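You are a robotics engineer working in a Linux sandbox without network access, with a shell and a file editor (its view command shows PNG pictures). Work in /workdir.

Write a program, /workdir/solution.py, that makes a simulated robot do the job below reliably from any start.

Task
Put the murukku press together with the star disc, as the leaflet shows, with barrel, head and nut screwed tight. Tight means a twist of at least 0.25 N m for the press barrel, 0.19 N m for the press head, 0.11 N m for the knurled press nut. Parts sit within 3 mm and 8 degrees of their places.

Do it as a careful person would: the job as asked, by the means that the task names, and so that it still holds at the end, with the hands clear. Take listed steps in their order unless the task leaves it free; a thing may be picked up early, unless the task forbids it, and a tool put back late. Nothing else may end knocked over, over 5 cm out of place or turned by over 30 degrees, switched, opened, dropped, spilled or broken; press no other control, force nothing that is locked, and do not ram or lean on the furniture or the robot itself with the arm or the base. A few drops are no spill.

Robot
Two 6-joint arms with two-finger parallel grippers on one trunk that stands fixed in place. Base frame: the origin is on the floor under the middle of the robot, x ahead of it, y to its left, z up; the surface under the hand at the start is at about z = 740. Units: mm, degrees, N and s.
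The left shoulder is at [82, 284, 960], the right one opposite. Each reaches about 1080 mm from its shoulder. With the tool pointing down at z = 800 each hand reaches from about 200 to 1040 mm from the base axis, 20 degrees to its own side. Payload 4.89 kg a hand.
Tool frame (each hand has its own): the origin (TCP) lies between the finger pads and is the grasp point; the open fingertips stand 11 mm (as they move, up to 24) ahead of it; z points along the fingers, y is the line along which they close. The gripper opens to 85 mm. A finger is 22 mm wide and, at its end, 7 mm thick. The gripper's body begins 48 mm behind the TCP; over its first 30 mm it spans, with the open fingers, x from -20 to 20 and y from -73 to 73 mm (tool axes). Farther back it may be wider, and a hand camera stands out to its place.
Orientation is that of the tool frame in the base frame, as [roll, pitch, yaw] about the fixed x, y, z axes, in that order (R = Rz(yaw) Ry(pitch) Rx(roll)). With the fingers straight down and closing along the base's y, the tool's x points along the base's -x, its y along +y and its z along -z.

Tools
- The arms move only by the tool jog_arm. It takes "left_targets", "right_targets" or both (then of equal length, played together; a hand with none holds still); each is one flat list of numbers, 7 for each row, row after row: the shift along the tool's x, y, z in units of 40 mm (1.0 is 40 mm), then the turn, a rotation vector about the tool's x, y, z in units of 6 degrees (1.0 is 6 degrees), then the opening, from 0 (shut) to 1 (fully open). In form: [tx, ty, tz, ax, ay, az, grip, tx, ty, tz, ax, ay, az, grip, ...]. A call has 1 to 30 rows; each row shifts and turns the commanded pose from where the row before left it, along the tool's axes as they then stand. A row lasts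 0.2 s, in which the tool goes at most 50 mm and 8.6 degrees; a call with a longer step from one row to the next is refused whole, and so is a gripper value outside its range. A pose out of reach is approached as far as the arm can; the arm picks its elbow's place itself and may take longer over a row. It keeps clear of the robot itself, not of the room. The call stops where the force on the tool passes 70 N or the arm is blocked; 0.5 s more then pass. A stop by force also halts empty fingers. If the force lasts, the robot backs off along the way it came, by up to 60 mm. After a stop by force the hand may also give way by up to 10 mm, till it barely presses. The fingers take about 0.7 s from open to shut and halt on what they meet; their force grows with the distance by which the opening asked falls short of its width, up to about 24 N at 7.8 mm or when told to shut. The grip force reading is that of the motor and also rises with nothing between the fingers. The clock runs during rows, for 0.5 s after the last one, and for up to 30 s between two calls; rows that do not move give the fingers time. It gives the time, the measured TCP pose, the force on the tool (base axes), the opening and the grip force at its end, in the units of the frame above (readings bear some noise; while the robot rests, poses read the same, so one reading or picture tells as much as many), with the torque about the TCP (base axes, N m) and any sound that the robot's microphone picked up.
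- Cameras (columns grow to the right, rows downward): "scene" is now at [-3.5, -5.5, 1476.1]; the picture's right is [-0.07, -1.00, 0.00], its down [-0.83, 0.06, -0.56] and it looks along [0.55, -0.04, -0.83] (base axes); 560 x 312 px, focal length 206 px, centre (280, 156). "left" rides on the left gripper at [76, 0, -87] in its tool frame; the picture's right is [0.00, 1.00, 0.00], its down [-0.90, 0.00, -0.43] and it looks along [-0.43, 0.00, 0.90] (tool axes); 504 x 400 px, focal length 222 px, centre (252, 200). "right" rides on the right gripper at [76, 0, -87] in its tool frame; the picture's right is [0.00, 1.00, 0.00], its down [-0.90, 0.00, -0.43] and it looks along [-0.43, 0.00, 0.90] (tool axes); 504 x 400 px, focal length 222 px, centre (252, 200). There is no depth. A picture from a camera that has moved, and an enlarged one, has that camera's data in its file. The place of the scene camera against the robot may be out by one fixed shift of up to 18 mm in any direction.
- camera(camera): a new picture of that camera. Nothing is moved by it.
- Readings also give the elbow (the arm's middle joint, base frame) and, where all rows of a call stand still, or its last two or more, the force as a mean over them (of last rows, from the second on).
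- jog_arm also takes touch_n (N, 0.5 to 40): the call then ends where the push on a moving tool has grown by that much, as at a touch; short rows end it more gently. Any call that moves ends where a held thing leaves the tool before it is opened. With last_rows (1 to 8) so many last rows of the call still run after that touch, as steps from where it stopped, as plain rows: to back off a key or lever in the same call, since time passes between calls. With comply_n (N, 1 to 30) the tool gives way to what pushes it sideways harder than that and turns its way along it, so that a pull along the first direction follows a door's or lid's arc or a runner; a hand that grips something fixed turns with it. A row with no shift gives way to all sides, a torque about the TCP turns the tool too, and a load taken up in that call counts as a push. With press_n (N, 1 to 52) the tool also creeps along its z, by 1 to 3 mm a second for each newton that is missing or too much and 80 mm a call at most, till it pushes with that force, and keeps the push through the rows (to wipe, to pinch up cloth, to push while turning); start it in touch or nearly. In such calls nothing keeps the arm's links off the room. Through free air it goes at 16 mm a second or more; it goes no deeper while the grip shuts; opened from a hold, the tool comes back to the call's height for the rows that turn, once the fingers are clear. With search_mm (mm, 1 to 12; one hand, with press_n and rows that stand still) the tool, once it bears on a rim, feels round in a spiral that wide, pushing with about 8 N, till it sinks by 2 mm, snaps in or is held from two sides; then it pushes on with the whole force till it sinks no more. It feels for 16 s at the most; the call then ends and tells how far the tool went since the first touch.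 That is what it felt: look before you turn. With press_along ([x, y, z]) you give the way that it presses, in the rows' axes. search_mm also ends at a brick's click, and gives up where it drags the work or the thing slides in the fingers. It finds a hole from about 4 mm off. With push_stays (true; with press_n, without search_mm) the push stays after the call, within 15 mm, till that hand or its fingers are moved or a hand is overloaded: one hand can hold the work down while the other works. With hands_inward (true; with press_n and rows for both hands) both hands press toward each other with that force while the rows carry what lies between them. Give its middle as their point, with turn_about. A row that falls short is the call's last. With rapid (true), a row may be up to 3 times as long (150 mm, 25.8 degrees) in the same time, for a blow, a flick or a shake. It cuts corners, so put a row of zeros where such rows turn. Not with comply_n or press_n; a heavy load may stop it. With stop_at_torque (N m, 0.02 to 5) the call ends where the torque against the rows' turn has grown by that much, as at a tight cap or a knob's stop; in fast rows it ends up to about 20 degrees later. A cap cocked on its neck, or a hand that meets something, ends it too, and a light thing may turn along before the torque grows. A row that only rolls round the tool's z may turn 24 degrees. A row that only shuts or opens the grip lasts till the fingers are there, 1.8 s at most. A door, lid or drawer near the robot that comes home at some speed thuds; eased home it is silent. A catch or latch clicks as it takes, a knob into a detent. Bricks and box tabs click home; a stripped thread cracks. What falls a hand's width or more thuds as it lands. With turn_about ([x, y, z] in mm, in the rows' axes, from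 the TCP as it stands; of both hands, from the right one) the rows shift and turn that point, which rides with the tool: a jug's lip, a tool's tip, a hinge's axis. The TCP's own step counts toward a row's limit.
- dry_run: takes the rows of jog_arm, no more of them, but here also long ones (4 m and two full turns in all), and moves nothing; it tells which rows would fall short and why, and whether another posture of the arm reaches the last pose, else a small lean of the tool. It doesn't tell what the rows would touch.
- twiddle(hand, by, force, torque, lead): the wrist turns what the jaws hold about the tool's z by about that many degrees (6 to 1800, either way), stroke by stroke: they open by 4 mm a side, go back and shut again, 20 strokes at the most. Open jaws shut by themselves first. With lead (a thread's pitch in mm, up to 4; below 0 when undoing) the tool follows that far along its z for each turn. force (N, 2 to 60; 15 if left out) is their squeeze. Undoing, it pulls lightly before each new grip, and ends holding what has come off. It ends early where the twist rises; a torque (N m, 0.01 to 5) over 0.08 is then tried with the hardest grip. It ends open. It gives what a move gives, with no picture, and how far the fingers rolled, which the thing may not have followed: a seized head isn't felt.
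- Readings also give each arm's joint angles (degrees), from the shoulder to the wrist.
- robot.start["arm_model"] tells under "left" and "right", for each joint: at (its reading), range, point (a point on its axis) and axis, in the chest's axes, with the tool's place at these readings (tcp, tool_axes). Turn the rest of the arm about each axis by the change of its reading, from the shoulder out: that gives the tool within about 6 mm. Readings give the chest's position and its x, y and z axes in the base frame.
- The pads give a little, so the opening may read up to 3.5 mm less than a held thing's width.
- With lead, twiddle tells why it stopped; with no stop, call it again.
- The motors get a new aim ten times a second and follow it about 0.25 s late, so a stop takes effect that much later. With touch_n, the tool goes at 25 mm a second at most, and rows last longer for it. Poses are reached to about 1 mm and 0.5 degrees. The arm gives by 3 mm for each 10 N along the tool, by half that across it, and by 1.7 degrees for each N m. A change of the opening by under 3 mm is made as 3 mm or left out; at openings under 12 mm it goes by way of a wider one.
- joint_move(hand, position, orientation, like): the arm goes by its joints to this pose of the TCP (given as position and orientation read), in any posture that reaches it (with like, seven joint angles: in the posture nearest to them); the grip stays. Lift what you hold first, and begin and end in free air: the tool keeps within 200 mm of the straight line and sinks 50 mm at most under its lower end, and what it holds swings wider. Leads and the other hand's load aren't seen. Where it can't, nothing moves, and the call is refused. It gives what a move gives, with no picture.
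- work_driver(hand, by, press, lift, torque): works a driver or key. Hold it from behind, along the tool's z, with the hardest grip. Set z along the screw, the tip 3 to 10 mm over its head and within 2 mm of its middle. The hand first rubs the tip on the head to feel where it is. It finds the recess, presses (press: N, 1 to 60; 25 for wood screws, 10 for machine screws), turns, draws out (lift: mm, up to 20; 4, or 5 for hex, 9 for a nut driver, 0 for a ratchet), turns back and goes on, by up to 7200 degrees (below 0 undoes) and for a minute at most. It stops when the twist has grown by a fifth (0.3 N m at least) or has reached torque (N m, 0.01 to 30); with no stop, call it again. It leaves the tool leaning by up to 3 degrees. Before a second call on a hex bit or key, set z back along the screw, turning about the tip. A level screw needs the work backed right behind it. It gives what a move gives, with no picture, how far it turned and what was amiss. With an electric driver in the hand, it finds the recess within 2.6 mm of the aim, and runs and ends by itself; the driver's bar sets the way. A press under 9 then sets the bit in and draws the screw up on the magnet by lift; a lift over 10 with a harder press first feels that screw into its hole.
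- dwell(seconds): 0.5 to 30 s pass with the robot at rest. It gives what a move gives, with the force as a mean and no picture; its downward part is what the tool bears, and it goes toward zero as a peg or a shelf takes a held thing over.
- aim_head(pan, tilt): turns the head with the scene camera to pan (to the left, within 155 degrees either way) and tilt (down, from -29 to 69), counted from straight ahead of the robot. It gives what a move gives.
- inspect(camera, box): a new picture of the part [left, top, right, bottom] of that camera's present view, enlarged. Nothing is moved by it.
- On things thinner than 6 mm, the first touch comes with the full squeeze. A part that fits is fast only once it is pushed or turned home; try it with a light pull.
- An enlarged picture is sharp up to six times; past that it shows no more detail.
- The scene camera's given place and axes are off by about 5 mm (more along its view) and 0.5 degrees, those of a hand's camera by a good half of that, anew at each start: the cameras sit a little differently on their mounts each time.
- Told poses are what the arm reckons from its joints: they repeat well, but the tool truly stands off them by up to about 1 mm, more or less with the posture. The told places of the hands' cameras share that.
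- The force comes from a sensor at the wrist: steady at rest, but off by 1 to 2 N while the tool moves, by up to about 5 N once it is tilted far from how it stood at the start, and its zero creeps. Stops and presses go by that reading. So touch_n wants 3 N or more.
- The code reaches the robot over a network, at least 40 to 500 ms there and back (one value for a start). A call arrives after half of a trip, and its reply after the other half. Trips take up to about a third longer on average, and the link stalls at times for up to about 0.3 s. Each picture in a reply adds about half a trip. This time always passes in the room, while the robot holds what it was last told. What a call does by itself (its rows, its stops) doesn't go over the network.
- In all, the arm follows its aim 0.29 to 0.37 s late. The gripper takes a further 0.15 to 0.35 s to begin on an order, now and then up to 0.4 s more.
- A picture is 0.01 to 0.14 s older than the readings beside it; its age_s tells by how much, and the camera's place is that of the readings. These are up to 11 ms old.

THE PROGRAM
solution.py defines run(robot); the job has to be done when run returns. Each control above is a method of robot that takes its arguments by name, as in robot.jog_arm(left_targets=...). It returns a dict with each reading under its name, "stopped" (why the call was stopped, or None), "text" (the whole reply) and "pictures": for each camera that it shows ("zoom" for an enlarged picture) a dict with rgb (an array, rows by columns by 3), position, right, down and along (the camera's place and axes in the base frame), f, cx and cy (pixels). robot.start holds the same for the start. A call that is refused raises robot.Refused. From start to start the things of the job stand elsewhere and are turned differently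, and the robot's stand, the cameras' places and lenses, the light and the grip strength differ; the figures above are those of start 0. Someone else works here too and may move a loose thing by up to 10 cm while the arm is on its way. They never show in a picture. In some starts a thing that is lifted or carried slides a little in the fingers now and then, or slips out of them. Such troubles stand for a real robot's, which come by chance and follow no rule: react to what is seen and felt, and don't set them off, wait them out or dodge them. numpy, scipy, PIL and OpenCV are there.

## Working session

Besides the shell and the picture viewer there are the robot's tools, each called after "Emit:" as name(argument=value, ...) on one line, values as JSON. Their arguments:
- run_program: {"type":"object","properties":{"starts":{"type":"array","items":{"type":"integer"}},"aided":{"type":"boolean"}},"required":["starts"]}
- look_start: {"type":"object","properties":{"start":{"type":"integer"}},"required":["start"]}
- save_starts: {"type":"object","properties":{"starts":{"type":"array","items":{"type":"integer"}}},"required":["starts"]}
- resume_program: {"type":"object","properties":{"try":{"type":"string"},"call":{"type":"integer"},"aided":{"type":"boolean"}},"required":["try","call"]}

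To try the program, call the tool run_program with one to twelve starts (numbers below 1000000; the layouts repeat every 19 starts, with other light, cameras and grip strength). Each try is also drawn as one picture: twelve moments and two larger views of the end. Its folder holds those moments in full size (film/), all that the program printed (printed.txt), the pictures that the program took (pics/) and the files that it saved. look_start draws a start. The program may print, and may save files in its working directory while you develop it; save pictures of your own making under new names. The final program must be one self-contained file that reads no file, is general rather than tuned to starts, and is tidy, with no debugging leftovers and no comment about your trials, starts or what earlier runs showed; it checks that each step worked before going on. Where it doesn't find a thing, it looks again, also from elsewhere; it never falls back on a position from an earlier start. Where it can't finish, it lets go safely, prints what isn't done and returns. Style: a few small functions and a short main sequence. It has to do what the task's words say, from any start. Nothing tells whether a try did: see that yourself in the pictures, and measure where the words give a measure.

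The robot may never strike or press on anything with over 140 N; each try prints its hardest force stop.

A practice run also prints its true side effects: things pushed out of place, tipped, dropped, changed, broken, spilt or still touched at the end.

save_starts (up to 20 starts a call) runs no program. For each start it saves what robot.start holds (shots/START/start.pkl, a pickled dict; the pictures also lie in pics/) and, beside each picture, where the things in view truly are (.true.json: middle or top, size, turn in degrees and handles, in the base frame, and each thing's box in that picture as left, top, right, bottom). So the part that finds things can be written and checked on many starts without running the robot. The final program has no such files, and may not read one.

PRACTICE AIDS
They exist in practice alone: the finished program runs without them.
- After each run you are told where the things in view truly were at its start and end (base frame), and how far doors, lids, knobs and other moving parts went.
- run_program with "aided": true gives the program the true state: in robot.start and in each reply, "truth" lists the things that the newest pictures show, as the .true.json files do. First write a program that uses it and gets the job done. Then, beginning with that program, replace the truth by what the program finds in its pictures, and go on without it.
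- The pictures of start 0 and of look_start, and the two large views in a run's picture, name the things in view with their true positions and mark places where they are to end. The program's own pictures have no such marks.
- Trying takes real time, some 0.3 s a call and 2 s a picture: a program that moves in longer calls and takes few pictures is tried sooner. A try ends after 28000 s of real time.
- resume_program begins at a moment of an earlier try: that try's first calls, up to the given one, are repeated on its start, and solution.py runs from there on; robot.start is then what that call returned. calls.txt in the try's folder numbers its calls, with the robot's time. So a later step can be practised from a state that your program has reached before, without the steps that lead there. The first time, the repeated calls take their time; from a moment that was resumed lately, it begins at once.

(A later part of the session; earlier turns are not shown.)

View /tmp/o.png

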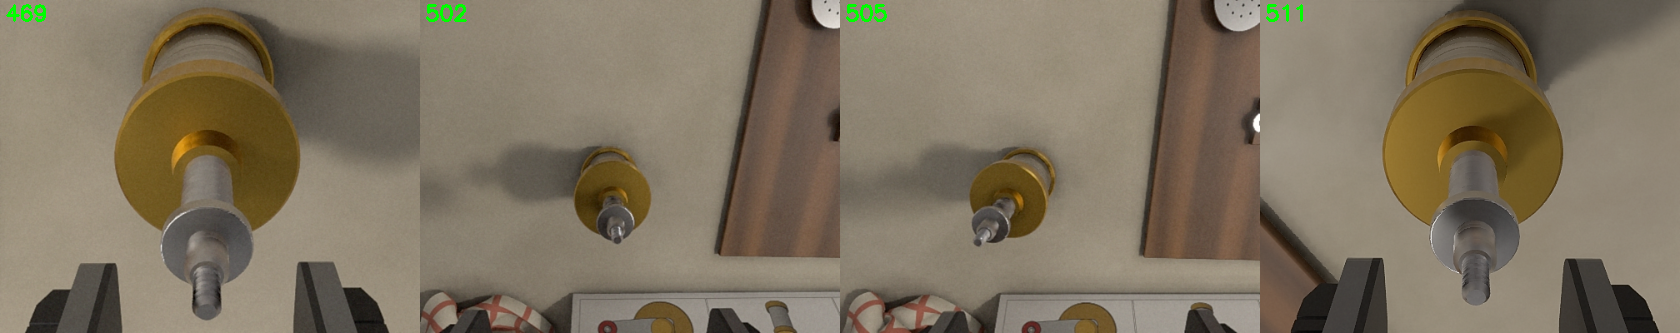

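Emit:
run_program(starts=[102,103,104,105,106,107,108,109])

```text
start 102: the program ran to its end; ended at 1184 s after 858 calls; force stops 0; side effects: none; picture: runs/070_start102/film.png
truly, at the start (base frame, mm): press ring middle [485.0, -46.0, 749.0], turned 12.0 degrees; star disc middle [345.0, 235.0, 758.0], turned 90.0 degrees; press piston middle [452.0, 82.0, 760.0], turned 3.0 degrees; press crank middle [483.0, -454.0, 759.0], turned 16.0 degrees; press washer middle [435.0, 185.0, 757.0], turned 90.0 degrees; crank grip middle [410.0, -283.0, 762.0], turned 105.0 degrees; press barrel middle [563.0, 208.0, 772.0], turned -108.0 degrees; press head middle [476.0, 340.0, 765.0], turned 93.0 degrees; knurled press nut middle [342.0, -279.0, 757.0], turned -144.0 degrees; murukku press leaflet middle [754.0, 163.0, 873.0], turned -91.0 degrees; towel middle [698.0, -214.0, 763.0], its own corners [[757.0, -232.0, 741.0], [728.0, -309.0, 741.0], [728.0, -298.0, 750.0], [732.0, -98.0, 741.0]], 23% lying open; press disc board middle [430.0, 235.0, 748.0], turned -90.0 degrees; ribbon disc middle [345.0, 325.0, 758.0], turned 90.0 degrees; sieve disc middle [345.0, 145.0, 758.0], turned 90.0 degrees; press crank board middle [446.0, -325.0, 744.0], turned -93.0 degrees
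truly, at the end (base frame, mm): press ring middle [477.0, -17.0, 749.0], turned -134.0 degrees; press piston middle [476.0, -16.0, 761.0], turned 150.0 degrees; press crank middle [475.0, -40.0, 909.0], turned -95.0 degrees; press washer middle [477.0, -16.0, 903.0], turned -35.0 degrees; crank grip middle [472.0, -68.0, 916.0], turned 109.0 degrees; press barrel middle [477.0, -17.0, 791.0], turned -138.0 degrees; press head middle [477.0, -17.0, 869.0], turned -176.0 degrees; knurled press nut middle [477.0, -17.0, 914.0], turned 105.0 degrees; press crank board middle [446.0, -325.0, 744.0], turned -93.0 degrees; press disc board middle [430.0, 235.0, 748.0], turned -90.0 degrees; ribbon disc middle [345.0, 325.0, 758.0], turned 90.0 degrees; sieve disc middle [345.0, 145.0, 758.0], turned 90.0 degrees; towel middle [698.0, -214.0, 763.0], its own corners [[757.0, -232.0, 741.0], [728.0, -309.0, 741.0], [728.0, -298.0, 750.0], [732.0, -98.0, 741.0]], 23% lying open; murukku press leaflet middle [754.0, 163.0, 873.0], turned -91.0 degrees
The barrel is tightened to 0.42 N m.
The head is tightened to 0.39 N m.
The nut is tightened to 0.17 N m.
Done.

start 103: the program ran to its end; ended at 1157 s after 764 calls; force stops 0; side effects: none; picture: runs/070_start103/film.png
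truly, at the start (base frame, mm): press ring middle [514.0, -28.0, 749.0], turned -117.0 degrees; star disc middle [361.0, 282.0, 758.0], turned 93.0 degrees; press piston middle [517.0, 190.0, 763.0], turned 1.0 degrees; press crank middle [371.0, -409.0, 759.0], turned -74.0 degrees; press washer middle [454.0, 236.0, 757.0], turned 93.0 degrees; crank grip middle [420.0, -322.0, 762.0], turned -67.0 degrees; press barrel middle [575.0, 335.0, 772.0], turned 130.0 degrees; press head middle [469.0, 365.0, 765.0], turned 116.0 degrees; knurled press nut middle [491.0, -315.0, 757.0], turned -71.0 degrees; towel middle [748.0, -164.0, 763.0], its own corners [[807.0, -181.0, 741.0], [778.0, -258.0, 741.0], [778.0, -248.0, 750.0], [782.0, -47.0, 741.0]], 23% lying open; murukku press leaflet middle [762.0, 199.0, 873.0], turned -93.0 degrees; press disc board middle [446.0, 286.0, 748.0], turned -87.0 degrees; press crank board middle [463.0, -321.0, 744.0], turned -108.0 degrees; ribbon disc middle [357.0, 372.0, 758.0], turned 93.0 degrees; sieve disc middle [366.0, 192.0, 758.0], turned 93.0 degrees
truly, at the end (base frame, mm): press ring middle [493.0, 29.0, 749.0], turned 88.0 degrees; press piston middle [494.0, 29.0, 761.0], turned 149.0 degrees; press crank middle [496.0, 5.0, 909.0], turned -84.0 degrees; press washer middle [494.0, 29.0, 903.0], turned -124.0 degrees; crank grip middle [499.0, -23.0, 916.0], turned -72.0 degrees; press barrel middle [493.0, 29.0, 791.0], turned -80.0 degrees; press head middle [493.0, 29.0, 869.0], turned -79.0 degrees; knurled press nut middle [493.0, 29.0, 913.0], turned 179.0 degrees; press crank board middle [463.0, -321.0, 744.0], turned -108.0 degrees; press disc board middle [446.0, 286.0, 748.0], turned -87.0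 degrees; ribbon disc middle [357.0, 372.0, 758.0], turned 93.0 degrees; sieve disc middle [366.0, 192.0, 758.0], turned 93.0 degrees; towel middle [748.0, -164.0, 763.0], its own corners [[807.0, -181.0, 741.0], [778.0, -258.0, 741.0], [778.0, -248.0, 750.0], [782.0, -47.0, 741.0]], 23% lying open; murukku press leaflet middle [762.0, 199.0, 873.0], turned -93.0 degrees
The barrel is tightened to 0.48 N m.
The head is tightened to 0.35 N m.
The nut is tightened to 0.16 N m.
Done.

start 104: the program ran to its end; ended at 1262 s after 857 calls; force stops 0; side effects: none; picture: runs/070_start104/film.png
truly, at the start (base frame, mm): press ring middle [397.0, -209.0, 749.0], turned -29.0 degrees; star disc middle [327.0, 142.0, 758.0], turned 86.0 degrees; press piston middle [555.0, 273.0, 761.0], turned 131.0 degrees; press crank middle [266.0, -374.0, 764.0], turned -125.0 degrees; crank grip middle [595.0, -509.0, 754.0], turned -82.0 degrees; press barrel middle [495.0, 112.0, 772.0], turned 130.0 degrees; press head middle [410.0, 220.0, 765.0], turned 161.0 degrees; knurled press nut middle [528.0, -526.0, 749.0], turned 37.0 degrees; murukku press leaflet middle [771.0, 42.0, 873.0], turned -95.0 degrees; towel middle [698.0, -314.0, 763.0], its own corners [[757.0, -331.0, 741.0], [728.0, -408.0, 741.0], [728.0, -398.0, 750.0], [732.0, -197.0, 741.0]], 23% lying open; press crank board middle [433.0, -392.0, 744.0], turned -85.0 degrees; press disc board middle [412.0, 136.0, 748.0], turned -94.0 degrees; ribbon disc middle [333.0, 232.0, 758.0], turned 86.0 degrees; sieve disc middle [321.0, 52.0, 758.0], turned 86.0 degrees
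truly, at the end (base frame, mm): press ring middle [448.0, -107.0, 749.0], turned -129.0 degrees; press piston middle [448.0, -107.0, 761.0], turned 151.0 degrees; press crank middle [453.0, -130.0, 909.0], turned -80.0 degrees; crank grip middle [457.0, -157.0, 916.0], turned -82.0 degrees; press barrel middle [448.0, -107.0, 791.0], turned 22.0 degrees; press head middle [448.0, -107.0, 869.0], turned 167.0 degrees; knurled press nut middle [448.0, -107.0, 913.0], turned -73.0 degrees; press crank board middle [433.0, -392.0, 744.0], turned -85.0 degrees; press disc board middle [412.0, 136.0, 748.0], turned -94.0 degrees; ribbon disc middle [333.0, 232.0, 758.0], turned 86.0 degrees; sieve disc middle [321.0, 52.0, 758.0], turned 86.0 degrees; towel middle [698.0, -314.0, 763.0], its own corners [[757.0, -331.0, 741.0], [728.0, -408.0, 741.0], [728.0, -398.0, 750.0], [732.0, -197.0, 741.0]], 23% lying open; murukku press leaflet middle [771.0, 42.0, 873.0], turned -95.0 degrees
fit_part (barrel): the barrel slipped out of the fingers
The barrel is tightened to 0.36 N m.
fit_part (head): the head slipped out of the fingers
The head is tightened to 0.44 N m.
The nut is tightened to 0.15 N m.
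Done.

start 105: the program ran to its end; ended at 1035 s after 744 calls; force stops 0; side effects: none; picture: runs/070_start105/film.png
truly, at the start (base frame, mm): press ring middle [517.0, -47.0, 749.0], turned 132.0 degrees; star disc middle [395.0, 285.0, 758.0], turned 90.0 degrees; press piston middle [604.0, 185.0, 763.0], turned 110.0 degrees; press crank middle [513.0, -333.0, 767.0], turned -84.0 degrees; press washer middle [485.0, 235.0, 757.0], turned 90.0 degrees; crank grip middle [636.0, -339.0, 754.0], turned -153.0 degrees; press barrel middle [600.0, 260.0, 772.0], turned -166.0 degrees; press head middle [504.0, 347.0, 765.0], turned -36.0 degrees; knurled press nut middle [399.0, -275.0, 757.0], turned 97.0 degrees; towel middle [748.0, -164.0, 763.0], its own corners [[807.0, -182.0, 741.0], [778.0, -259.0, 741.0], [778.0, -248.0, 750.0], [782.0, -48.0, 741.0]], 23% lying open; murukku press leaflet middle [782.0, 201.0, 873.0], turned -90.0 degrees; press crank board middle [457.0, -293.0, 744.0], turned -70.0 degrees; press disc board middle [480.0, 285.0, 748.0], turned -90.0 degrees; ribbon disc middle [395.0, 375.0, 758.0], turned 90.0 degrees; sieve disc middle [395.0, 195.0, 758.0], turned 90.0 degrees
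truly, at the end (base frame, mm): press ring middle [530.0, 36.0, 749.0], turned -124.0 degrees; press piston middle [529.0, 36.0, 761.0], turned 60.0 degrees; press crank middle [536.0, 13.0, 909.0], turned -76.0 degrees; press washer middle [530.0, 37.0, 903.0], turned -8.0 degrees; crank grip middle [542.0, -14.0, 916.0], turned -152.0 degrees; press barrel middle [530.0, 36.0, 791.0], turned 160.0 degrees; press head middle [530.0, 36.0, 869.0], turned 88.0 degrees; knurled press nut middle [530.0, 36.0, 914.0], turned -15.0 degrees; press crank board middle [457.0, -293.0, 744.0], turned -70.0 degrees; press disc board middle [480.0, 285.0, 748.0], turned -90.0 degrees; ribbon disc middle [395.0, 375.0, 758.0], turned 90.0 degrees; sieve disc middle [395.0, 195.0, 758.0], turned 90.0 degrees; towel middle [748.0, -164.0, 763.0], its own corners [[807.0, -182.0, 741.0], [778.0, -259.0, 741.0], [778.0, -248.0, 750.0], [782.0, -48.0, 741.0]], 23% lying open; murukku press leaflet middle [782.0, 201.0, 873.0], turned -90.0 degrees
The barrel is tightened to 0.41 N m.
The head is tightened to 0.33 N m.
The nut is tightened to 0.21 N m.
Done.

start 106: the program ran to its end; ended at 1435 s after 953 calls; force stops 0; side effects: none; picture: runs/070_start106/film.png
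truly, at the start (base frame, mm): press ring middle [586.0, -10.0, 749.0], turned 24.0 degrees; star disc middle [433.0, 284.0, 758.0], turned 92.0 degrees; press piston middle [631.0, 142.0, 761.0], turned -135.0 degrees; press crank middle [468.0, -228.0, 766.0], turned -124.0 degrees; press washer middle [524.0, 237.0, 757.0], turned 92.0 degrees; crank grip middle [506.0, -335.0, 762.0], turned -106.0 degrees; press barrel middle [616.0, 345.0, 772.0], turned -42.0 degrees; press head middle [520.0, 310.0, 765.0], turned 97.0 degrees; knurled press nut middle [673.0, -378.0, 757.0], turned 126.0 degrees; press disc board middle [518.0, 287.0, 748.0], turned -88.0 degrees; murukku press leaflet middle [827.0, 217.0, 873.0], turned -93.0 degrees; ribbon disc middle [431.0, 374.0, 758.0], turned 92.0 degrees; sieve disc middle [435.0, 194.0, 758.0], turned 92.0 degrees; press crank board middle [532.0, -307.0, 744.0], turned -95.0 degrees; towel middle [798.0, -164.0, 763.0], its own corners [[857.0, -182.0, 741.0], [828.0, -259.0, 741.0], [828.0, -248.0, 750.0], [832.0, -48.0, 741.0]], 23% lying open
truly, at the end (base frame, mm): press ring middle [557.0, 31.0, 749.0], turned 96.0 degrees; star disc middle [557.0, 31.0, 745.0], turned 162.0 degrees; press piston middle [558.0, 31.0, 761.0], turned -137.0 degrees; press crank middle [560.0, 8.0, 909.0], turned -84.0 degrees; press washer middle [558.0, 32.0, 903.0], turned -125.0 degrees; crank grip middle [563.0, -21.0, 916.0], turned -61.0 degrees; press barrel middle [557.0, 31.0, 791.0], turned 66.0 degrees; press head middle [557.0, 31.0, 869.0], turned 46.0 degrees; knurled press nut middle [557.0, 31.0, 914.0], turned 12.0 degrees; ribbon disc middle [431.0, 374.0, 758.0], turned 92.0 degrees; press crank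 board middle [532.0, -307.0, 744.0], turned -95.0 degrees; press disc board middle [518.0, 287.0, 748.0], turned -88.0 degrees; sieve disc middle [435.0, 194.0, 758.0], turned 92.0 degrees; towel middle [798.0, -164.0, 763.0], its own corners [[857.0, -182.0, 741.0], [828.0, -259.0, 741.0], [828.0, -248.0, 750.0], [832.0, -48.0, 741.0]], 23% lying open; murukku press leaflet middle [827.0, 217.0, 873.0], turned -93.0 degrees
The barrel is tightened to 0.38 N m.
The head is tightened to 0.34 N m.
The nut is tightened to 0.16 N m.
fit_part (grip): the grip slipped out of the fingers
Done.

start 107: the program ran to its end; ended at 1175 s after 857 calls; force stops 0; side effects: none; picture: runs/070_start107/film.png
truly, at the start (base frame, mm): press ring middle [453.0, -60.0, 749.0], turned 29.0 degrees; star disc middle [386.0, 242.0, 758.0], turned 94.0 degrees; press piston middle [621.0, 124.0, 763.0], turned -18.0 degrees; press crank middle [327.0, -341.0, 767.0], turned 173.0 degrees; press washer middle [479.0, 198.0, 757.0], turned 94.0 degrees; crank grip middle [636.0, -318.0, 754.0], turned -178.0 degrees; press barrel middle [543.0, 253.0, 772.0], turned -70.0 degrees; press head middle [465.0, 333.0, 793.0], turned 94.0 degrees; knurled press nut middle [426.0, -321.0, 757.0], turned 127.0 degrees; towel middle [748.0, -214.0, 763.0], its own corners [[807.0, -232.0, 741.0], [778.0, -309.0, 741.0], [778.0, -298.0, 750.0], [782.0, -98.0, 741.0]], 23% lying open; murukku press leaflet middle [783.0, 205.0, 873.0], turned -92.0 degrees; press disc board middle [470.0, 248.0, 748.0], turned -86.0 degrees; ribbon disc middle [379.0, 332.0, 758.0], turned 94.0 degrees; sieve disc middle [392.0, 152.0, 758.0], turned 94.0 degrees; press crank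 board middle [468.0, -291.0, 744.0], turned -91.0 degrees
truly, at the end (base frame, mm): press ring middle [521.0, -7.0, 749.0], turned -172.0 degrees; star disc middle [521.0, -7.0, 745.0], turned -113.0 degrees; press piston middle [520.0, -7.0, 761.0], turned -21.0 degrees; press crank middle [511.0, -28.0, 909.0], turned -116.0 degrees; press washer middle [522.0, -7.0, 903.0], turned -46.0 degrees; crank grip middle [498.0, -54.0, 916.0], turned -24.0 degrees; press barrel middle [521.0, -7.0, 791.0], turned -66.0 degrees; press head middle [521.0, -7.0, 869.0], turned 93.0 degrees; knurled press nut middle [521.0, -7.0, 914.0], turned 15.0 degrees; press crank board middle [468.0, -291.0, 744.0], turned -91.0 degrees; press disc board middle [470.0, 248.0, 748.0], turned -86.0 degrees; ribbon disc middle [379.0, 332.0, 758.0], turned 94.0 degrees; sieve disc middle [392.0, 152.0, 758.0], turned 94.0 degrees; towel middle [748.0, -214.0, 763.0], its own corners [[807.0, -232.0, 741.0], [778.0, -309.0, 741.0], [778.0, -298.0, 750.0], [782.0, -98.0, 741.0]], 23% lying open; murukku press leaflet middle [783.0, 205.0, 873.0], turned -92.0 degrees
The barrel is tightened to 0.54 N m.
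The head is tightened to 0.34 N m.
The nut is tightened to 0.16 N m.
fit_part (grip): the grip slipped out of the fingers
fit_part (grip): the grip is not where it was seen
Done.

start 108: the program ran to its end; ended at 1190 s after 864 calls; force stops 0; side effects: none; picture: runs/070_start108/film.png
truly, at the start (base frame, mm): press ring middle [604.0, -110.0, 749.0], turned -99.0 degrees; star disc middle [445.0, 185.0, 758.0], turned 90.0 degrees; press piston middle [660.0, 292.0, 763.0], turned -9.0 degrees; press crank middle [533.0, -350.0, 767.0], turned -120.0 degrees; press washer middle [535.0, 135.0, 757.0], turned 90.0 degrees; crank grip middle [649.0, -410.0, 762.0], turned -148.0 degrees; press barrel middle [669.0, 172.0, 772.0], turned 174.0 degrees; press head middle [351.0, 154.0, 761.0], turned -176.0 degrees; knurled press nut middle [432.0, -360.0, 757.0], turned 164.0 degrees; press crank board middle [510.0, -364.0, 744.0], turned -92.0 degrees; press disc board middle [530.0, 185.0, 748.0], turned -90.0 degrees; ribbon disc middle [445.0, 275.0, 758.0], turned 90.0 degrees; sieve disc middle [445.0, 95.0, 758.0], turned 90.0 degrees; towel middle [798.0, -264.0, 763.0], its own corners [[857.0, -282.0, 741.0], [828.0, -359.0, 741.0], [828.0, -348.0, 750.0], [832.0, -148.0, 741.0]], 23% lying open; murukku press leaflet middle [834.0, 129.0, 873.0], turned -86.0 degrees
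truly, at the end (base frame, mm): press ring middle [581.0, -64.0, 749.0], turned -128.0 degrees; star disc middle [582.0, -64.0, 745.0], turned 62.0 degrees; press piston middle [581.0, -64.0, 761.0], turned 157.0 degrees; press crank middle [584.0, -87.0, 909.0], turned -84.0 degrees; press washer middle [582.0, -63.0, 903.0], turned 165.0 degrees; crank grip middle [586.0, -115.0, 916.0], turned -145.0 degrees; press barrel middle [581.0, -64.0, 791.0], turned 0.0 degrees; press head middle [581.0, -64.0, 869.0], turned -110.0 degrees; knurled press nut middle [581.0, -64.0, 914.0], turned 55.0 degrees; ribbon disc middle [445.0, 275.0, 758.0], turned 90.0 degrees; press crank board middle [510.0, -364.0, 744.0], turned -92.0 degrees; press disc board middle [530.0, 185.0, 748.0], turned -90.0 degrees; sieve disc middle [445.0, 95.0, 758.0], turned 90.0 degrees; towel middle [798.0, -264.0, 763.0], its own corners [[857.0, -282.0, 741.0], [828.0, -359.0, 741.0], [828.0, -348.0, 750.0], [832.0, -148.0, 741.0]], 23% lying open; murukku press leaflet middle [834.0, 129.0, 873.0], turned -86.0 degrees
The barrel is tightened to 0.36 N m.
The head is tightened to 0.34 N m.
The nut is tightened to 0.15 N m.
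Done.

start 109: the program ran to its end; ended at 1336 s after 841 calls; force stops 0; side effects: none; picture: runs/070_start109/film.png
truly, at the start (base frame, mm): press ring middle [628.0, -52.0, 749.0], turned 51.0 degrees; star disc middle [595.0, 285.0, 758.0], turned 90.0 degrees; press piston middle [731.0, 159.0, 763.0], turned 123.0 degrees; press crank middle [661.0, -266.0, 767.0], turned 116.0 degrees; press washer middle [685.0, 235.0, 757.0], turned 90.0 degrees; crank grip middle [763.0, -275.0, 762.0], turned 89.0 degrees; press barrel middle [801.0, 329.0, 772.0], turned 151.0 degrees; press head middle [661.0, 339.0, 765.0], turned 104.0 degrees; knurled press nut middle [502.0, -297.0, 749.0], turned -111.0 degrees; ribbon disc middle [595.0, 375.0, 758.0], turned 90.0 degrees; press disc board middle [680.0, 285.0, 748.0], turned -90.0 degrees; press crank board middle [702.0, -247.0, 744.0], turned -105.0 degrees; sieve disc middle [595.0, 195.0, 758.0], turned 90.0 degrees
truly, at the end (base frame, mm): press ring middle [726.0, 32.0, 749.0], turned -91.0 degrees; star disc middle [726.0, 32.0, 745.0], turned -54.0 degrees; press piston middle [726.0, 31.0, 761.0], turned -84.0 degrees; press crank middle [729.0, 9.0, 909.0], turned -83.0 degrees; press washer middle [726.0, 32.0, 903.0], turned 64.0 degrees; crank grip middle [732.0, -20.0, 916.0], turned 89.0 degrees; press barrel middle [726.0, 32.0, 791.0], turned 67.0 degrees; press head middle [726.0, 32.0, 869.0], turned -59.0 degrees; ribbon disc middle [595.0, 375.0, 758.0], turned 90.0 degrees; sieve disc middle [595.0, 195.0, 758.0], turned 90.0 degrees; press disc board middle [680.0, 285.0, 748.0], turned -90.0 degrees; press crank board middle [702.0, -247.0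, 744.0], turned -105.0 degrees
The barrel is tightened to 0.35 N m.
The head is tightened to 0.34 N m.
The nut is tightened to 0.16 N m.
Done.
```

```bash
cd /workdir && cp solution.py solution_070.py
cat dev/proof.py
```

```text
exec(open('/workdir/dev/ld.py').read())
# proof.py run:x,y ... -> per start: disc in ring, piston in barrel, washer on crank, last two pictures
rows=[]
for a in sys.argv[1:]:
    run,xy=a.split(':'); site=np.array(eval(xy),float); ns=[n for n in calls(run) if n]
    C=[l.split() for l in open(f'runs/{run}/calls.txt')]; idx=[i for i,c in enumerate(C) if c[3]=='inspect']; groups={}
    for k,n in enumerate(ns):
        if k and idx[k]==idx[k-1]+1:
            j={q:np.array(v) for q,v in json.load(open(glob.glob(f'runs/{run}/pics/{n:03d}_*.json')[0])).items()}
            if j['f']<300: continue
            ray=j['along']+j['right']*(252-j['cx'])/j['f']+j['down']*(200-j['cy'])/j['f']; p=j['position']
            for name,z in ('disc',745),('piston',761),('washer',904),('nut',912):
                if np.linalg.norm(np.cross(np.r_[site,z]-p,unit(ray)))<7: groups.setdefault(name,[]).append(n)
    print(run,groups,ns[-4:])
```

Emit:
run_program(starts=[110,111,112,113,114,115,116,117,118,119])

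```text
start 110: the program ran to its end; ended at 1103 s after 740 calls; force stops 0; side effects: none; picture: runs/071_start110/film.png
truly, at the start (base frame, mm): press ring middle [658.0, -21.0, 749.0], turned 148.0 degrees; star disc middle [538.0, 237.0, 758.0], turned 91.0 degrees; press piston middle [682.0, 131.0, 763.0], turned 161.0 degrees; press crank middle [594.0, -311.0, 767.0], turned -23.0 degrees; press washer middle [629.0, 189.0, 757.0], turned 91.0 degrees; crank grip middle [487.0, -322.0, 762.0], turned 148.0 degrees; press barrel middle [702.0, 235.0, 772.0], turned -87.0 degrees; press head middle [683.0, 318.0, 765.0], turned -54.0 degrees; knurled press nut middle [688.0, -282.0, 757.0], turned 51.0 degrees; ribbon disc middle [536.0, 327.0, 758.0], turned 91.0 degrees; press disc board middle [623.0, 239.0, 748.0], turned -89.0 degrees; press crank board middle [597.0, -323.0, 744.0], turned -101.0 degrees; sieve disc middle [540.0, 147.0, 758.0], turned 91.0 degrees; murukku press leaflet middle [934.0, 204.0, 873.0], turned -78.0 degrees
truly, at the end (base frame, mm): press ring middle [673.0, -14.0, 749.0], turned -14.0 degrees; star disc middle [672.0, -14.0, 745.0], turned -72.0 degrees; press piston middle [672.0, -14.0, 761.0], turned -95.0 degrees; press crank middle [676.0, -37.0, 909.0], turned -83.0 degrees; press washer middle [673.0, -13.0, 903.0], turned 163.0 degrees; crank grip middle [679.0, -65.0, 916.0], turned 146.0 degrees; press barrel middle [673.0, -14.0, 791.0], turned -30.0 degrees; press head middle [673.0, -14.0, 869.0], turned -108.0 degrees; knurled press nut middle [673.0, -14.0, 913.0], turned -61.0 degrees; ribbon disc middle [536.0, 327.0, 758.0], turned 91.0 degrees; press crank board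 middle [597.0, -323.0, 744.0], turned -101.0 degrees; press disc board middle [623.0, 239.0, 748.0], turned -89.0 degrees; sieve disc middle [540.0, 147.0, 758.0], turned 91.0 degrees; towel middle [898.0, -214.0, 763.0], its own corners [[957.0, -232.0, 741.0], [928.0, -309.0, 741.0], [928.0, -298.0, 750.0], [932.0, -98.0, 741.0]], 23% lying open
The barrel is tightened to 0.48 N m.
The head is tightened to 0.33 N m.
The nut is tightened to 0.20 N m.
Done.

start 111: the program ran to its end; ended at 1215 s after 891 calls; force stops 0; side effects: none; picture: runs/071_start111/film.png
truly, at the start (base frame, mm): press ring middle [418.0, 50.0, 749.0], turned -80.0 degrees; star disc middle [345.0, 285.0, 758.0], turned 90.0 degrees; press piston middle [457.0, 139.0, 762.0], turned 167.0 degrees; press crank middle [492.0, -379.0, 764.0], turned 69.0 degrees; crank grip middle [326.0, -315.0, 762.0], turned 149.0 degrees; press barrel middle [574.0, 282.0, 772.0], turned 84.0 degrees; press head middle [516.0, 361.0, 765.0], turned 24.0 degrees; knurled press nut middle [553.0, -252.0, 757.0], turned -3.0 degrees; towel middle [698.0, -164.0, 763.0], its own corners [[757.0, -182.0, 741.0], [728.0, -259.0, 741.0], [728.0, -248.0, 750.0], [732.0, -48.0, 741.0]], 23% lying open; murukku press leaflet middle [747.0, 214.0, 873.0], turned -90.0 degrees; press crank board middle [430.0, -289.0, 744.0], turned -98.0 degrees; press disc board middle [430.0, 285.0, 748.0], turned -90.0 degrees; ribbon disc middle [345.0, 375.0, 758.0], turned 90.0 degrees; sieve disc middle [345.0, 195.0, 758.0], turned 90.0 degrees
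truly, at the end (base frame, mm): press ring middle [479.0, 35.0, 749.0], turned -114.0 degrees; press piston middle [479.0, 35.0, 761.0], turned 64.0 degrees; press crank middle [475.0, 12.0, 909.0], turned -100.0 degrees; crank grip middle [470.0, -15.0, 916.0], turned 146.0 degrees; press barrel middle [479.0, 35.0, 791.0], turned 158.0 degrees; press head middle [479.0, 35.0, 869.0], turned -153.0 degrees; knurled press nut middle [479.0, 35.0, 913.0], turned -109.0 degrees; press crank board middle [430.0, -289.0, 744.0], turned -98.0 degrees; press disc board middle [430.0, 285.0, 748.0], turned -90.0 degrees; ribbon disc middle [345.0, 375.0, 758.0], turned 90.0 degrees; sieve disc middle [345.0, 195.0, 758.0], turned 90.0 degrees; towel middle [698.0, -164.0, 763.0], its own corners [[757.0, -182.0, 741.0], [728.0, -259.0, 741.0], [728.0, -248.0, 750.0], [732.0, -48.0, 741.0]], 23% lying open; murukku press leaflet middle [747.0, 214.0, 873.0], turned -90.0 degrees
The barrel is tightened to 0.37 N m.
fit_part (head): the head slipped out of the fingers
The head is tightened to 0.33 N m.
The nut is tightened to 0.17 N m.
Done.

start 112: the program ran to its end; ended at 1408 s after 864 calls; force stops 0; side effects: none; picture: runs/071_start112/film.png
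truly, at the start (base frame, mm): press ring middle [580.0, -106.0, 749.0], turned 43.0 degrees; star disc middle [445.0, 235.0, 758.0], turned 90.0 degrees; press piston middle [678.0, 166.0, 763.0], turned 142.0 degrees; press crank middle [366.0, -432.0, 759.0], turned 5.0 degrees; press washer middle [535.0, 185.0, 757.0], turned 90.0 degrees; crank grip middle [454.0, -427.0, 754.0], turned 2.0 degrees; press barrel middle [601.0, 250.0, 772.0], turned 40.0 degrees; press head middle [588.0, 349.0, 765.0], turned 24.0 degrees; knurled press nut middle [567.0, -297.0, 757.0], turned 142.0 degrees; press disc board middle [530.0, 235.0, 748.0], turned -90.0 degrees; murukku press leaflet middle [841.0, 197.0, 873.0], turned -89.0 degrees; press crank board middle [519.0, -282.0, 744.0], turned -94.0 degrees; ribbon disc middle [445.0, 325.0, 758.0], turned 90.0 degrees; sieve disc middle [445.0, 145.0, 758.0], turned 90.0 degrees; towel middle [798.0, -214.0, 763.0], its own corners [[857.0, -232.0, 741.0], [828.0, -309.0, 741.0], [828.0, -298.0, 750.0], [832.0, -98.0, 741.0]], 23% lying open
truly, at the end (base frame, mm): press ring middle [568.0, -8.0, 749.0], turned 31.0 degrees; star disc middle [568.0, -8.0, 745.0], turned 77.0 degrees; press piston middle [567.0, -8.0, 761.0], turned -43.0 degrees; press crank middle [574.0, -31.0, 909.0], turned -76.0 degrees; press washer middle [568.0, -7.0, 903.0], turned 143.0 degrees; crank grip middle [581.0, -58.0, 916.0], turned 2.0 degrees; press barrel middle [568.0, -8.0, 791.0], turned -45.0 degrees; press head middle [568.0, -8.0, 869.0], turned -38.0 degrees; knurled press nut middle [568.0, -8.0, 914.0], turned 32.0 degrees; ribbon disc middle [445.0, 325.0, 758.0], turned 90.0 degrees; press crank board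 middle [519.0, -282.0, 744.0], turned -94.0 degrees; press disc board middle [530.0, 235.0, 748.0], turned -90.0 degrees; sieve disc middle [445.0, 145.0, 758.0], turned 90.0 degrees; towel middle [798.0, -214.0, 763.0], its own corners [[857.0, -232.0, 741.0], [828.0, -309.0, 741.0], [828.0, -298.0, 750.0], [832.0, -98.0, 741.0]], 23% lying open; murukku press leaflet middle [841.0, 197.0, 873.0], turned -89.0 degrees
The barrel is tightened to 0.43 N m.
The head is tightened to 0.34 N m.
The nut is tightened to 0.16 N m.
Done.

start 113: the program ran to its end; ended at 1396 s after 844 calls; force stops 0; side effects: none; picture: runs/071_start113/film.png
truly, at the start (base frame, mm): press ring middle [418.0, -41.0, 749.0], turned 106.0 degrees; star disc middle [345.0, 285.0, 758.0], turned 90.0 degrees; press piston middle [459.0, 135.0, 760.0], turned 74.0 degrees; press crank middle [433.0, -314.0, 767.0], turned -39.0 degrees; crank grip middle [565.0, -281.0, 762.0], turned -127.0 degrees; press barrel middle [452.0, 293.0, 772.0], turned -24.0 degrees; press head middle [496.0, 371.0, 765.0], turned -71.0 degrees; knurled press nut middle [524.0, -273.0, 757.0], turned 141.0 degrees; towel middle [698.0, -164.0, 763.0], its own corners [[757.0, -182.0, 741.0], [728.0, -259.0, 741.0], [728.0, -248.0, 750.0], [732.0, -48.0, 741.0]], 23% lying open; murukku press leaflet middle [756.0, 207.0, 873.0], turned -91.0 degrees; press crank board middle [454.0, -329.0, 744.0], turned -93.0 degrees; press disc board middle [430.0, 285.0, 748.0], turned -90.0 degrees
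truly, at the end (base frame, mm): press ring middle [476.0, 36.0, 749.0], turned 14.0 degrees; press crank middle [478.0, 13.0, 909.0], turned -85.0 degrees; crank grip middle [481.0, -15.0, 916.0], turned -127.0 degrees; press barrel middle [476.0, 36.0, 791.0], turned 37.0 degrees; press head middle [476.0, 36.0, 869.0], turned -90.0 degrees; knurled press nut middle [476.0, 36.0, 913.0], turned 5.0 degrees; press crank board middle [454.0, -329.0, 744.0], turned -93.0 degrees; press disc board middle [430.0, 285.0, 748.0], turned -90.0 degrees; ribbon disc middle [345.0, 375.0, 758.0], turned 90.0 degrees; sieve disc middle [345.0, 195.0, 758.0], turned 90.0 degrees; towel middle [698.0, -164.0, 763.0], its own corners [[757.0, -182.0, 741.0], [728.0, -259.0, 741.0], [728.0, -248.0, 750.0], [732.0, -48.0, 741.0]], 23% lying open; murukku press leaflet middle [756.0, 207.0, 873.0], turned -91.0 degrees
The barrel is tightened to 0.46 N m.
The head is tightened to 0.36 N m.
The nut is tightened to 0.17 N m.
Done.

start 114: the program ran to its end; ended at 1236 s after 745 calls; force stops 0; side effects: none; picture: runs/071_start114/film.png
truly, at the start (base frame, mm): press ring middle [532.0, -63.0, 749.0], turned -107.0 degrees; star disc middle [395.0, 285.0, 758.0], turned 90.0 degrees; press piston middle [522.0, 185.0, 763.0], turned -77.0 degrees; press crank middle [353.0, -382.0, 759.0], turned 23.0 degrees; crank grip middle [309.0, -326.0, 754.0], turned -150.0 degrees; press barrel middle [604.0, 335.0, 772.0], turned -165.0 degrees; press head middle [485.0, 361.0, 765.0], turned -136.0 degrees; knurled press nut middle [595.0, -342.0, 757.0], turned 47.0 degrees; murukku press leaflet middle [789.0, 207.0, 873.0], turned -95.0 degrees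; press disc board middle [480.0, 285.0, 748.0], turned -90.0 degrees; press crank board middle [484.0, -299.0, 744.0], turned -93.0 degrees; towel middle [748.0, -164.0, 763.0], its own corners [[807.0, -182.0, 741.0], [778.0, -259.0, 741.0], [778.0, -248.0, 750.0], [782.0, -48.0, 741.0]], 23% lying open; ribbon disc middle [395.0, 375.0, 758.0], turned 90.0 degrees; sieve disc middle [395.0, 195.0, 758.0], turned 90.0 degrees
truly, at the end (base frame, mm): press ring middle [533.0, 36.0, 749.0], turned -133.0 degrees; press piston middle [532.0, 35.0, 761.0], turned 87.0 degrees; press crank middle [538.0, 13.0, 909.0], turned -79.0 degrees; crank grip middle [544.0, -15.0, 916.0], turned -151.0 degrees; press barrel middle [533.0, 36.0, 791.0], turned 19.0 degrees; press head middle [533.0, 36.0, 869.0], turned -38.0 degrees; knurled press nut middle [533.0, 36.0, 914.0], turned -63.0 degrees; press crank board middle [484.0, -299.0, 744.0], turned -93.0 degrees; press disc board middle [480.0, 285.0, 748.0], turned -90.0 degrees; ribbon disc middle [395.0, 375.0, 758.0], turned 90.0 degrees; sieve disc middle [395.0, 195.0, 758.0], turned 90.0 degrees; towel middle [748.0, -164.0, 763.0], its own corners [[807.0, -182.0, 741.0], [778.0, -259.0, 741.0], [778.0, -248.0, 750.0], [782.0, -48.0, 741.0]], 23% lying open; murukku press leaflet middle [789.0, 207.0, 873.0], turned -95.0 degrees
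The barrel is tightened to 0.39 N m.
The head is tightened to 0.34 N m.
The nut is tightened to 0.15 N m.
Done.

start 115: the program ran to its end; ended at 1285 s after 850 calls; force stops 0; side effects: none; picture: runs/071_start115/film.png
truly, at the start (base frame, mm): press ring middle [389.0, 6.0, 749.0], turned -58.0 degrees; star disc middle [299.0, 239.0, 758.0], turned 88.0 degrees; press piston middle [507.0, 131.0, 763.0], turned 26.0 degrees; press crank middle [367.0, -385.0, 767.0], turned -43.0 degrees; crank grip middle [541.0, -384.0, 762.0], turned -49.0 degrees; press barrel middle [500.0, 207.0, 772.0], turned -111.0 degrees; press head middle [375.0, 292.0, 765.0], turned 113.0 degrees; knurled press nut middle [455.0, -377.0, 757.0], turned 95.0 degrees; towel middle [698.0, -214.0, 763.0], its own corners [[757.0, -232.0, 741.0], [728.0, -309.0, 741.0], [728.0, -298.0, 750.0], [732.0, -98.0, 741.0]], 23% lying open; murukku press leaflet middle [751.0, 145.0, 873.0], turned -86.0 degrees; press crank board middle [412.0, -368.0, 744.0], turned -109.0 degrees; press disc board middle [384.0, 236.0, 748.0], turned -92.0 degrees
truly, at the end (base frame, mm): press ring middle [431.0, -12.0, 749.0], turned -96.0 degrees; press piston middle [431.0, -12.0, 761.0], turned -172.0 degrees; press crank middle [437.0, -35.0, 909.0], turned -77.0 degrees; crank grip middle [443.0, -62.0, 916.0], turned -33.0 degrees; press barrel middle [431.0, -12.0, 791.0], turned 14.0 degrees; press head middle [431.0, -12.0, 869.0], turned -130.0 degrees; knurled press nut middle [431.0, -12.0, 914.0], turned -11.0 degrees; press crank board middle [412.0, -368.0, 744.0], turned -109.0 degrees; press disc board middle [384.0, 236.0, 748.0], turned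 -92.0 degrees; ribbon disc middle [302.0, 329.0, 758.0], turned 88.0 degrees; sieve disc middle [296.0, 149.0, 758.0], turned 88.0 degrees; towel middle [698.0, -214.0, 763.0], its own corners [[757.0, -232.0, 741.0], [728.0, -309.0, 741.0], [728.0, -298.0, 750.0], [732.0, -98.0, 741.0]], 23% lying open; murukku press leaflet middle [751.0, 145.0, 873.0], turned -86.0 degrees
The barrel is tightened to 0.47 N m.
The head is tightened to 0.34 N m.
The nut is tightened to 0.22 N m.
Done.

start 116: the program ran to its end; ended at 1403 s after 799 calls; force stops 0; side effects: none; picture: runs/071_start116/film.png
truly, at the start (base frame, mm): press ring middle [678.0, 42.0, 749.0], turned -92.0 degrees; star disc middle [590.0, 293.0, 758.0], turned 89.0 degrees; press piston middle [832.0, 175.0, 761.0], turned 91.0 degrees; press crank middle [712.0, -311.0, 767.0], turned 124.0 degrees; press washer middle [679.0, 241.0, 757.0], turned 89.0 degrees; crank grip middle [529.0, -321.0, 762.0], turned -76.0 degrees; press barrel middle [769.0, 300.0, 772.0], turned -34.0 degrees; press head middle [687.0, 341.0, 765.0], turned -41.0 degrees; knurled press nut middle [625.0, -342.0, 757.0], turned 163.0 degrees; ribbon disc middle [593.0, 383.0, 758.0], turned 89.0 degrees; press disc board middle [675.0, 291.0, 748.0], turned -91.0 degrees; sieve disc middle [588.0, 203.0, 758.0], turned 89.0 degrees; press crank board middle [673.0, -319.0, 744.0], turned -106.0 degrees; murukku press leaflet middle [968.0, 188.0, 873.0], turned -90.0 degrees; towel middle [948.0, -164.0, 763.0], its own corners [[1007.0, -182.0, 741.0], [978.0, -259.0, 741.0], [978.0, -248.0, 750.0], [982.0, -48.0, 741.0]], 23% lying open
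truly, at the end (base frame, mm): press ring middle [726.0, 43.0, 749.0], turned 140.0 degrees; star disc middle [727.0, 42.0, 745.0], turned -35.0 degrees; press piston middle [726.0, 43.0, 761.0], turned -177.0 degrees; press crank middle [727.0, 19.0, 909.0], turned -90.0 degrees; press washer middle [727.0, 43.0, 903.0], turned -132.0 degrees; crank grip middle [727.0, -9.0, 916.0], turned -73.0 degrees; press barrel middle [726.0, 43.0, 791.0], turned 40.0 degrees; press head middle [726.0, 43.0, 869.0], turned -139.0 degrees; ribbon disc middle [593.0, 383.0, 758.0], turned 89.0 degrees; sieve disc middle [588.0, 203.0, 758.0], turned 89.0 degrees; press crank board middle [673.0, -319.0, 744.0], turned -106.0 degrees; press disc board middle [675.0, 291.0, 748.0], turned -91.0 degrees
set_ring (ring): the ring has been moved
The barrel is tightened to 0.36 N m.
fit_part (head): the head slipped out of the fingers
The head is tightened to 0.34 N m.
The nut is tightened to 0.15 N m.
Done.

start 117: the program ran to its end; ended at 1512 s after 854 calls; force stops 0; side effects: none; picture: runs/071_start117/film.png
truly, at the start (base frame, mm): press ring middle [479.0, -92.0, 749.0], turned 150.0 degrees; star disc middle [345.0, 185.0, 758.0], turned 90.0 degrees; press piston middle [428.0, 32.0, 760.0], turned 134.0 degrees; press crank middle [373.0, -491.0, 759.0], turned 27.0 degrees; crank grip middle [436.0, -480.0, 754.0], turned 106.0 degrees; press barrel middle [522.0, 244.0, 772.0], turned 136.0 degrees; press head middle [243.0, 66.0, 761.0], turned 99.0 degrees; knurled press nut middle [468.0, -353.0, 757.0], turned -82.0 degrees; murukku press leaflet middle [731.0, 146.0, 873.0], turned -98.0 degrees; towel middle [698.0,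 -264.0, 763.0], its own corners [[757.0, -281.0, 741.0], [728.0, -358.0, 741.0], [728.0, -348.0, 750.0], [732.0, -147.0, 741.0]], 23% lying open; press disc board middle [430.0, 185.0, 748.0], turned -90.0 degrees; press crank board middle [409.0, -368.0, 744.0], turned -95.0 degrees; ribbon disc middle [345.0, 275.0, 758.0], turned 90.0 degrees; sieve disc middle [345.0, 95.0, 758.0], turned 90.0 degrees
truly, at the end (base frame, mm): press ring middle [479.0, -65.0, 749.0], turned 103.0 degrees; press crank middle [484.0, -88.0, 909.0], turned -77.0 degrees; crank grip middle [490.0, -115.0, 916.0], turned 107.0 degrees; press barrel middle [479.0, -65.0, 791.0], turned 21.0 degrees; press head middle [479.0, -65.0, 869.0], turned -159.0 degrees; knurled press nut middle [479.0, -65.0, 913.0], turned 178.0 degrees; press crank board middle [409.0, -368.0, 744.0], turned -95.0 degrees; press disc board middle [430.0, 185.0, 748.0], turned -90.0 degrees; ribbon disc middle [345.0, 275.0, 758.0], turned 90.0 degrees; sieve disc middle [345.0, 95.0, 758.0], turned 90.0 degrees; towel middle [698.0, -264.0, 763.0], its own corners [[757.0, -281.0, 741.0], [728.0, -358.0, 741.0], [728.0, -348.0, 750.0], [732.0, -147.0, 741.0]], 23% lying open; murukku press leaflet middle [731.0, 146.0, 873.0], turned -98.0 degrees
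The barrel is tightened to 0.39 N m.
The head is tightened to 0.40 N m.
The nut is tightened to 0.15 N m.
Done.

start 118: the program ran to its end; ended at 1265 s after 894 calls; force stops 0; side effects: none; picture: runs/071_start118/film.png
truly, at the start (base frame, mm): press ring middle [507.0, 4.0, 749.0], turned -122.0 degrees; star disc middle [374.0, 288.0, 758.0], turned 95.0 degrees; press piston middle [443.0, 198.0, 763.0], turned -169.0 degrees; press crank middle [402.0, -248.0, 767.0], turned 60.0 degrees; press washer middle [468.0, 245.0, 757.0], turned 95.0 degrees; crank grip middle [599.0, -299.0, 762.0], turned -172.0 degrees; press barrel middle [547.0, 311.0, 772.0], turned 42.0 degrees; press head middle [463.0, 364.0, 765.0], turned 59.0 degrees; knurled press nut middle [327.0, -305.0, 757.0], turned -71.0 degrees; press disc board middle [459.0, 295.0, 748.0], turned -85.0 degrees; ribbon disc middle [367.0, 377.0, 758.0], turned 95.0 degrees; sieve disc middle [382.0, 198.0, 758.0], turned 95.0 degrees; murukku press leaflet middle [758.0, 232.0, 873.0], turned -93.0 degrees; towel middle [748.0, -164.0, 763.0], its own corners [[807.0, -182.0, 741.0], [778.0, -259.0, 741.0], [778.0, -248.0, 750.0], [782.0, -48.0, 741.0]], 23% lying open; press crank board middle [459.0, -294.0, 744.0], turned -80.0 degrees
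truly, at the end (base frame, mm): press ring middle [508.0, 40.0, 749.0], turned 9.0 degrees; star disc middle [508.0, 40.0, 745.0], turned -137.0 degrees; press piston middle [508.0, 40.0, 761.0], turned 164.0 degrees; press crank middle [514.0, 17.0, 909.0], turned -78.0 degrees; press washer middle [509.0, 41.0, 903.0], turned 122.0 degrees; crank grip middle [519.0, -11.0, 916.0], turned -173.0 degrees; press barrel middle [508.0, 40.0, 791.0], turned 172.0 degrees; press head middle [508.0, 40.0, 869.0], turned 170.0 degrees; knurled press nut middle [508.0, 40.0, 914.0], turned 10.0 degrees; press crank board middle [459.0, -294.0, 744.0], turned -80.0 degrees; press disc board middle [459.0, 295.0, 748.0], turned -85.0 degrees; ribbon disc middle [367.0, 377.0, 758.0], turned 95.0 degrees; sieve disc middle [382.0, 198.0, 758.0], turned 95.0 degrees; murukku press leaflet middle [758.0, 232.0, 873.0], turned -93.0 degrees; towel middle [748.0, -164.0, 763.0], its own corners [[807.0, -182.0, 741.0], [778.0, -259.0, 741.0], [778.0, -248.0, 750.0], [782.0, -48.0, 741.0]], 23% lying open
set_ring (ring): the ring slipped out of the fingers
The barrel is tightened to 0.52 N m.
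fit_part (head): the head slipped out of the fingers
The head is tightened to 0.33 N m.
fit_part (nut): the nut slipped out of the fingers
The nut is tightened to 0.15 N m.
Done.

start 119: the program ran to its end; ended at 1229 s after 753 calls; force stops 0; side effects: none; picture: runs/071_start119/film.png
truly, at the start (base frame, mm): press ring middle [566.0, -28.0, 749.0], turned -78.0 degrees; star disc middle [477.0, 288.0, 758.0], turned 92.0 degrees; press piston middle [620.0, 226.0, 763.0], turned 92.0 degrees; press crank middle [568.0, -276.0, 767.0], turned -38.0 degrees; press washer middle [569.0, 240.0, 757.0], turned 92.0 degrees; crank grip middle [698.0, -295.0, 762.0], turned 166.0 degrees; press barrel middle [641.0, 297.0, 772.0], turned -77.0 degrees; press head middle [674.0, 373.0, 765.0], turned -65.0 degrees; towel middle [848.0, -164.0, 763.0], its own corners [[907.0, -181.0, 741.0], [878.0, -258.0, 741.0], [878.0, -247.0, 750.0], [882.0, -47.0, 741.0]], 23% lying open; press crank board middle [574.0, -288.0, 744.0], turned -98.0 degrees; ribbon disc middle [474.0, 377.0, 758.0], turned 92.0 degrees; press disc board middle [562.0, 290.0, 748.0], turned -88.0 degrees; sieve disc middle [480.0, 198.0, 758.0], turned 92.0 degrees; murukku press leaflet middle [854.0, 224.0, 873.0], turned -86.0 degrees
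truly, at the end (base frame, mm): press ring middle [622.0, 49.0, 749.0], turned -148.0 degrees; star disc middle [622.0, 48.0, 745.0], turned 20.0 degrees; press piston middle [622.0, 48.0, 761.0], turned -124.0 degrees; press crank middle [622.0, 25.0, 909.0], turned -91.0 degrees; press washer middle [622.0, 50.0, 903.0], turned -124.0 degrees; crank grip middle [621.0, -3.0, 916.0], turned 166.0 degrees; press barrel middle [622.0, 49.0, 791.0], turned -27.0 degrees; press head middle [622.0, 49.0, 869.0], turned -55.0 degrees; ribbon disc middle [474.0, 377.0, 758.0], turned 92.0 degrees; press crank board middle [574.0, -288.0, 744.0], turned -98.0 degrees; press disc board middle [562.0, 290.0, 748.0], turned -88.0 degrees; sieve disc middle [480.0, 198.0, 758.0], turned 92.0 degrees; towel middle [848.0, -164.0, 763.0], its own corners [[907.0, -181.0, 741.0], [878.0, -258.0, 741.0], [878.0, -247.0, 750.0], [882.0, -47.0, 741.0]], 23% lying open; murukku press leaflet middle [854.0, 224.0, 873.0], turned -86.0 degrees
The barrel is tightened to 0.37 N m.
The head is tightened to 0.35 N m.
The nut is tightened to 0.15 N m.
Done.
```

```bash
cd /workdir && python dev/proof.py 071_start111:479,35 071_start113:476,36 071_start114:533,36 071_start115:431,-12 071_start116:726,43 071_start117:479,-65 071_start119:622,49 070_start104:448,-107 070_start109:726,32
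```

```text
071_start111 {'disc': [126, 129, 142, 145, 289, 292, 450, 453], 'piston': [408, 411, 450, 453], 'washer': [677, 680, 722, 728, 739, 742, 768, 774, 781, 795, 885, 888], 'nut': [677, 680, 739, 742, 792, 795, 885, 888, 922, 926]} [937, 938, 940, 941]
071_start113 {'disc': [127, 131, 146, 217, 301, 329, 332, 462], 'piston': [462], 'washer': [640, 643, 685, 691, 702, 705, 732, 738, 749, 752, 839, 842, 876, 880], 'nut': [702, 705, 732, 749, 752, 839, 842, 876, 880]} [892, 893, 895, 896]
071_start114 {'disc': [127, 130, 143, 146, 216, 219, 354, 358], 'piston': [127, 146, 354, 358], 'washer': [539, 542, 584, 590, 602, 605, 631, 638, 741, 775, 779], 'nut': [539, 542, 584, 590, 602, 605, 631, 638, 649, 652, 738, 741, 775, 779]} [792, 793, 795, 796]
071_start115 {'disc': [127, 130, 143, 146, 207, 210, 303, 306, 331, 334, 469, 472], 'piston': [127, 130, 143, 146, 424, 469, 472], 'washer': [651, 654, 695, 701, 712, 715, 742, 748, 759, 762, 843, 846, 880, 884], 'nut': [695, 701, 712, 715, 759, 762, 843, 846, 880, 884]} [896, 897, 899, 900]
071_start116 {'disc': [154, 157, 170, 173, 240, 244, 376, 379], 'piston': [259, 376, 379], 'washer': [599, 602, 648, 654, 665, 668, 695, 701, 712, 715, 794, 797, 831, 835], 'nut': [648, 654, 665, 668, 695, 712, 715, 794, 797, 831, 835]} [847, 848, 850, 851]
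071_start117 {'disc': [129, 133, 145, 148, 208, 303, 307, 468, 471], 'piston': [468, 471], 'washer': [653, 656, 698, 704, 715, 719, 745, 751, 762, 766, 850, 853, 886, 890], 'nut': [698, 704, 715, 719, 762, 766, 850, 853, 886, 890]} [903, 904, 906, 907]
071_start119 {'disc': [130], 'piston': [230, 313], 'washer': [539, 542, 584, 590, 601, 604, 637, 643, 654, 746, 749], 'nut': [604, 654, 657, 746, 749, 783, 787]} [798, 799, 801, 802]
070_start104 {'disc': [125, 128, 140, 144, 289, 292, 426, 429], 'piston': [125, 140, 289, 292, 426, 429], 'washer': [643, 646, 687, 693, 705, 708, 734, 740, 746, 753, 850, 853, 887, 891], 'nut': [705, 708, 734, 740, 746, 753, 764, 767, 850, 853, 887, 891]} [902, 903, 905, 906]
070_start109 {'disc': [127, 130, 143, 146], 'piston': [335, 414, 454, 457], 'washer': [633, 636, 678, 684, 696, 699, 725, 731, 746, 836, 839], 'nut': [633, 636, 725, 731, 743, 746, 836, 839, 873, 877]} [889, 890, 892, 893]
```

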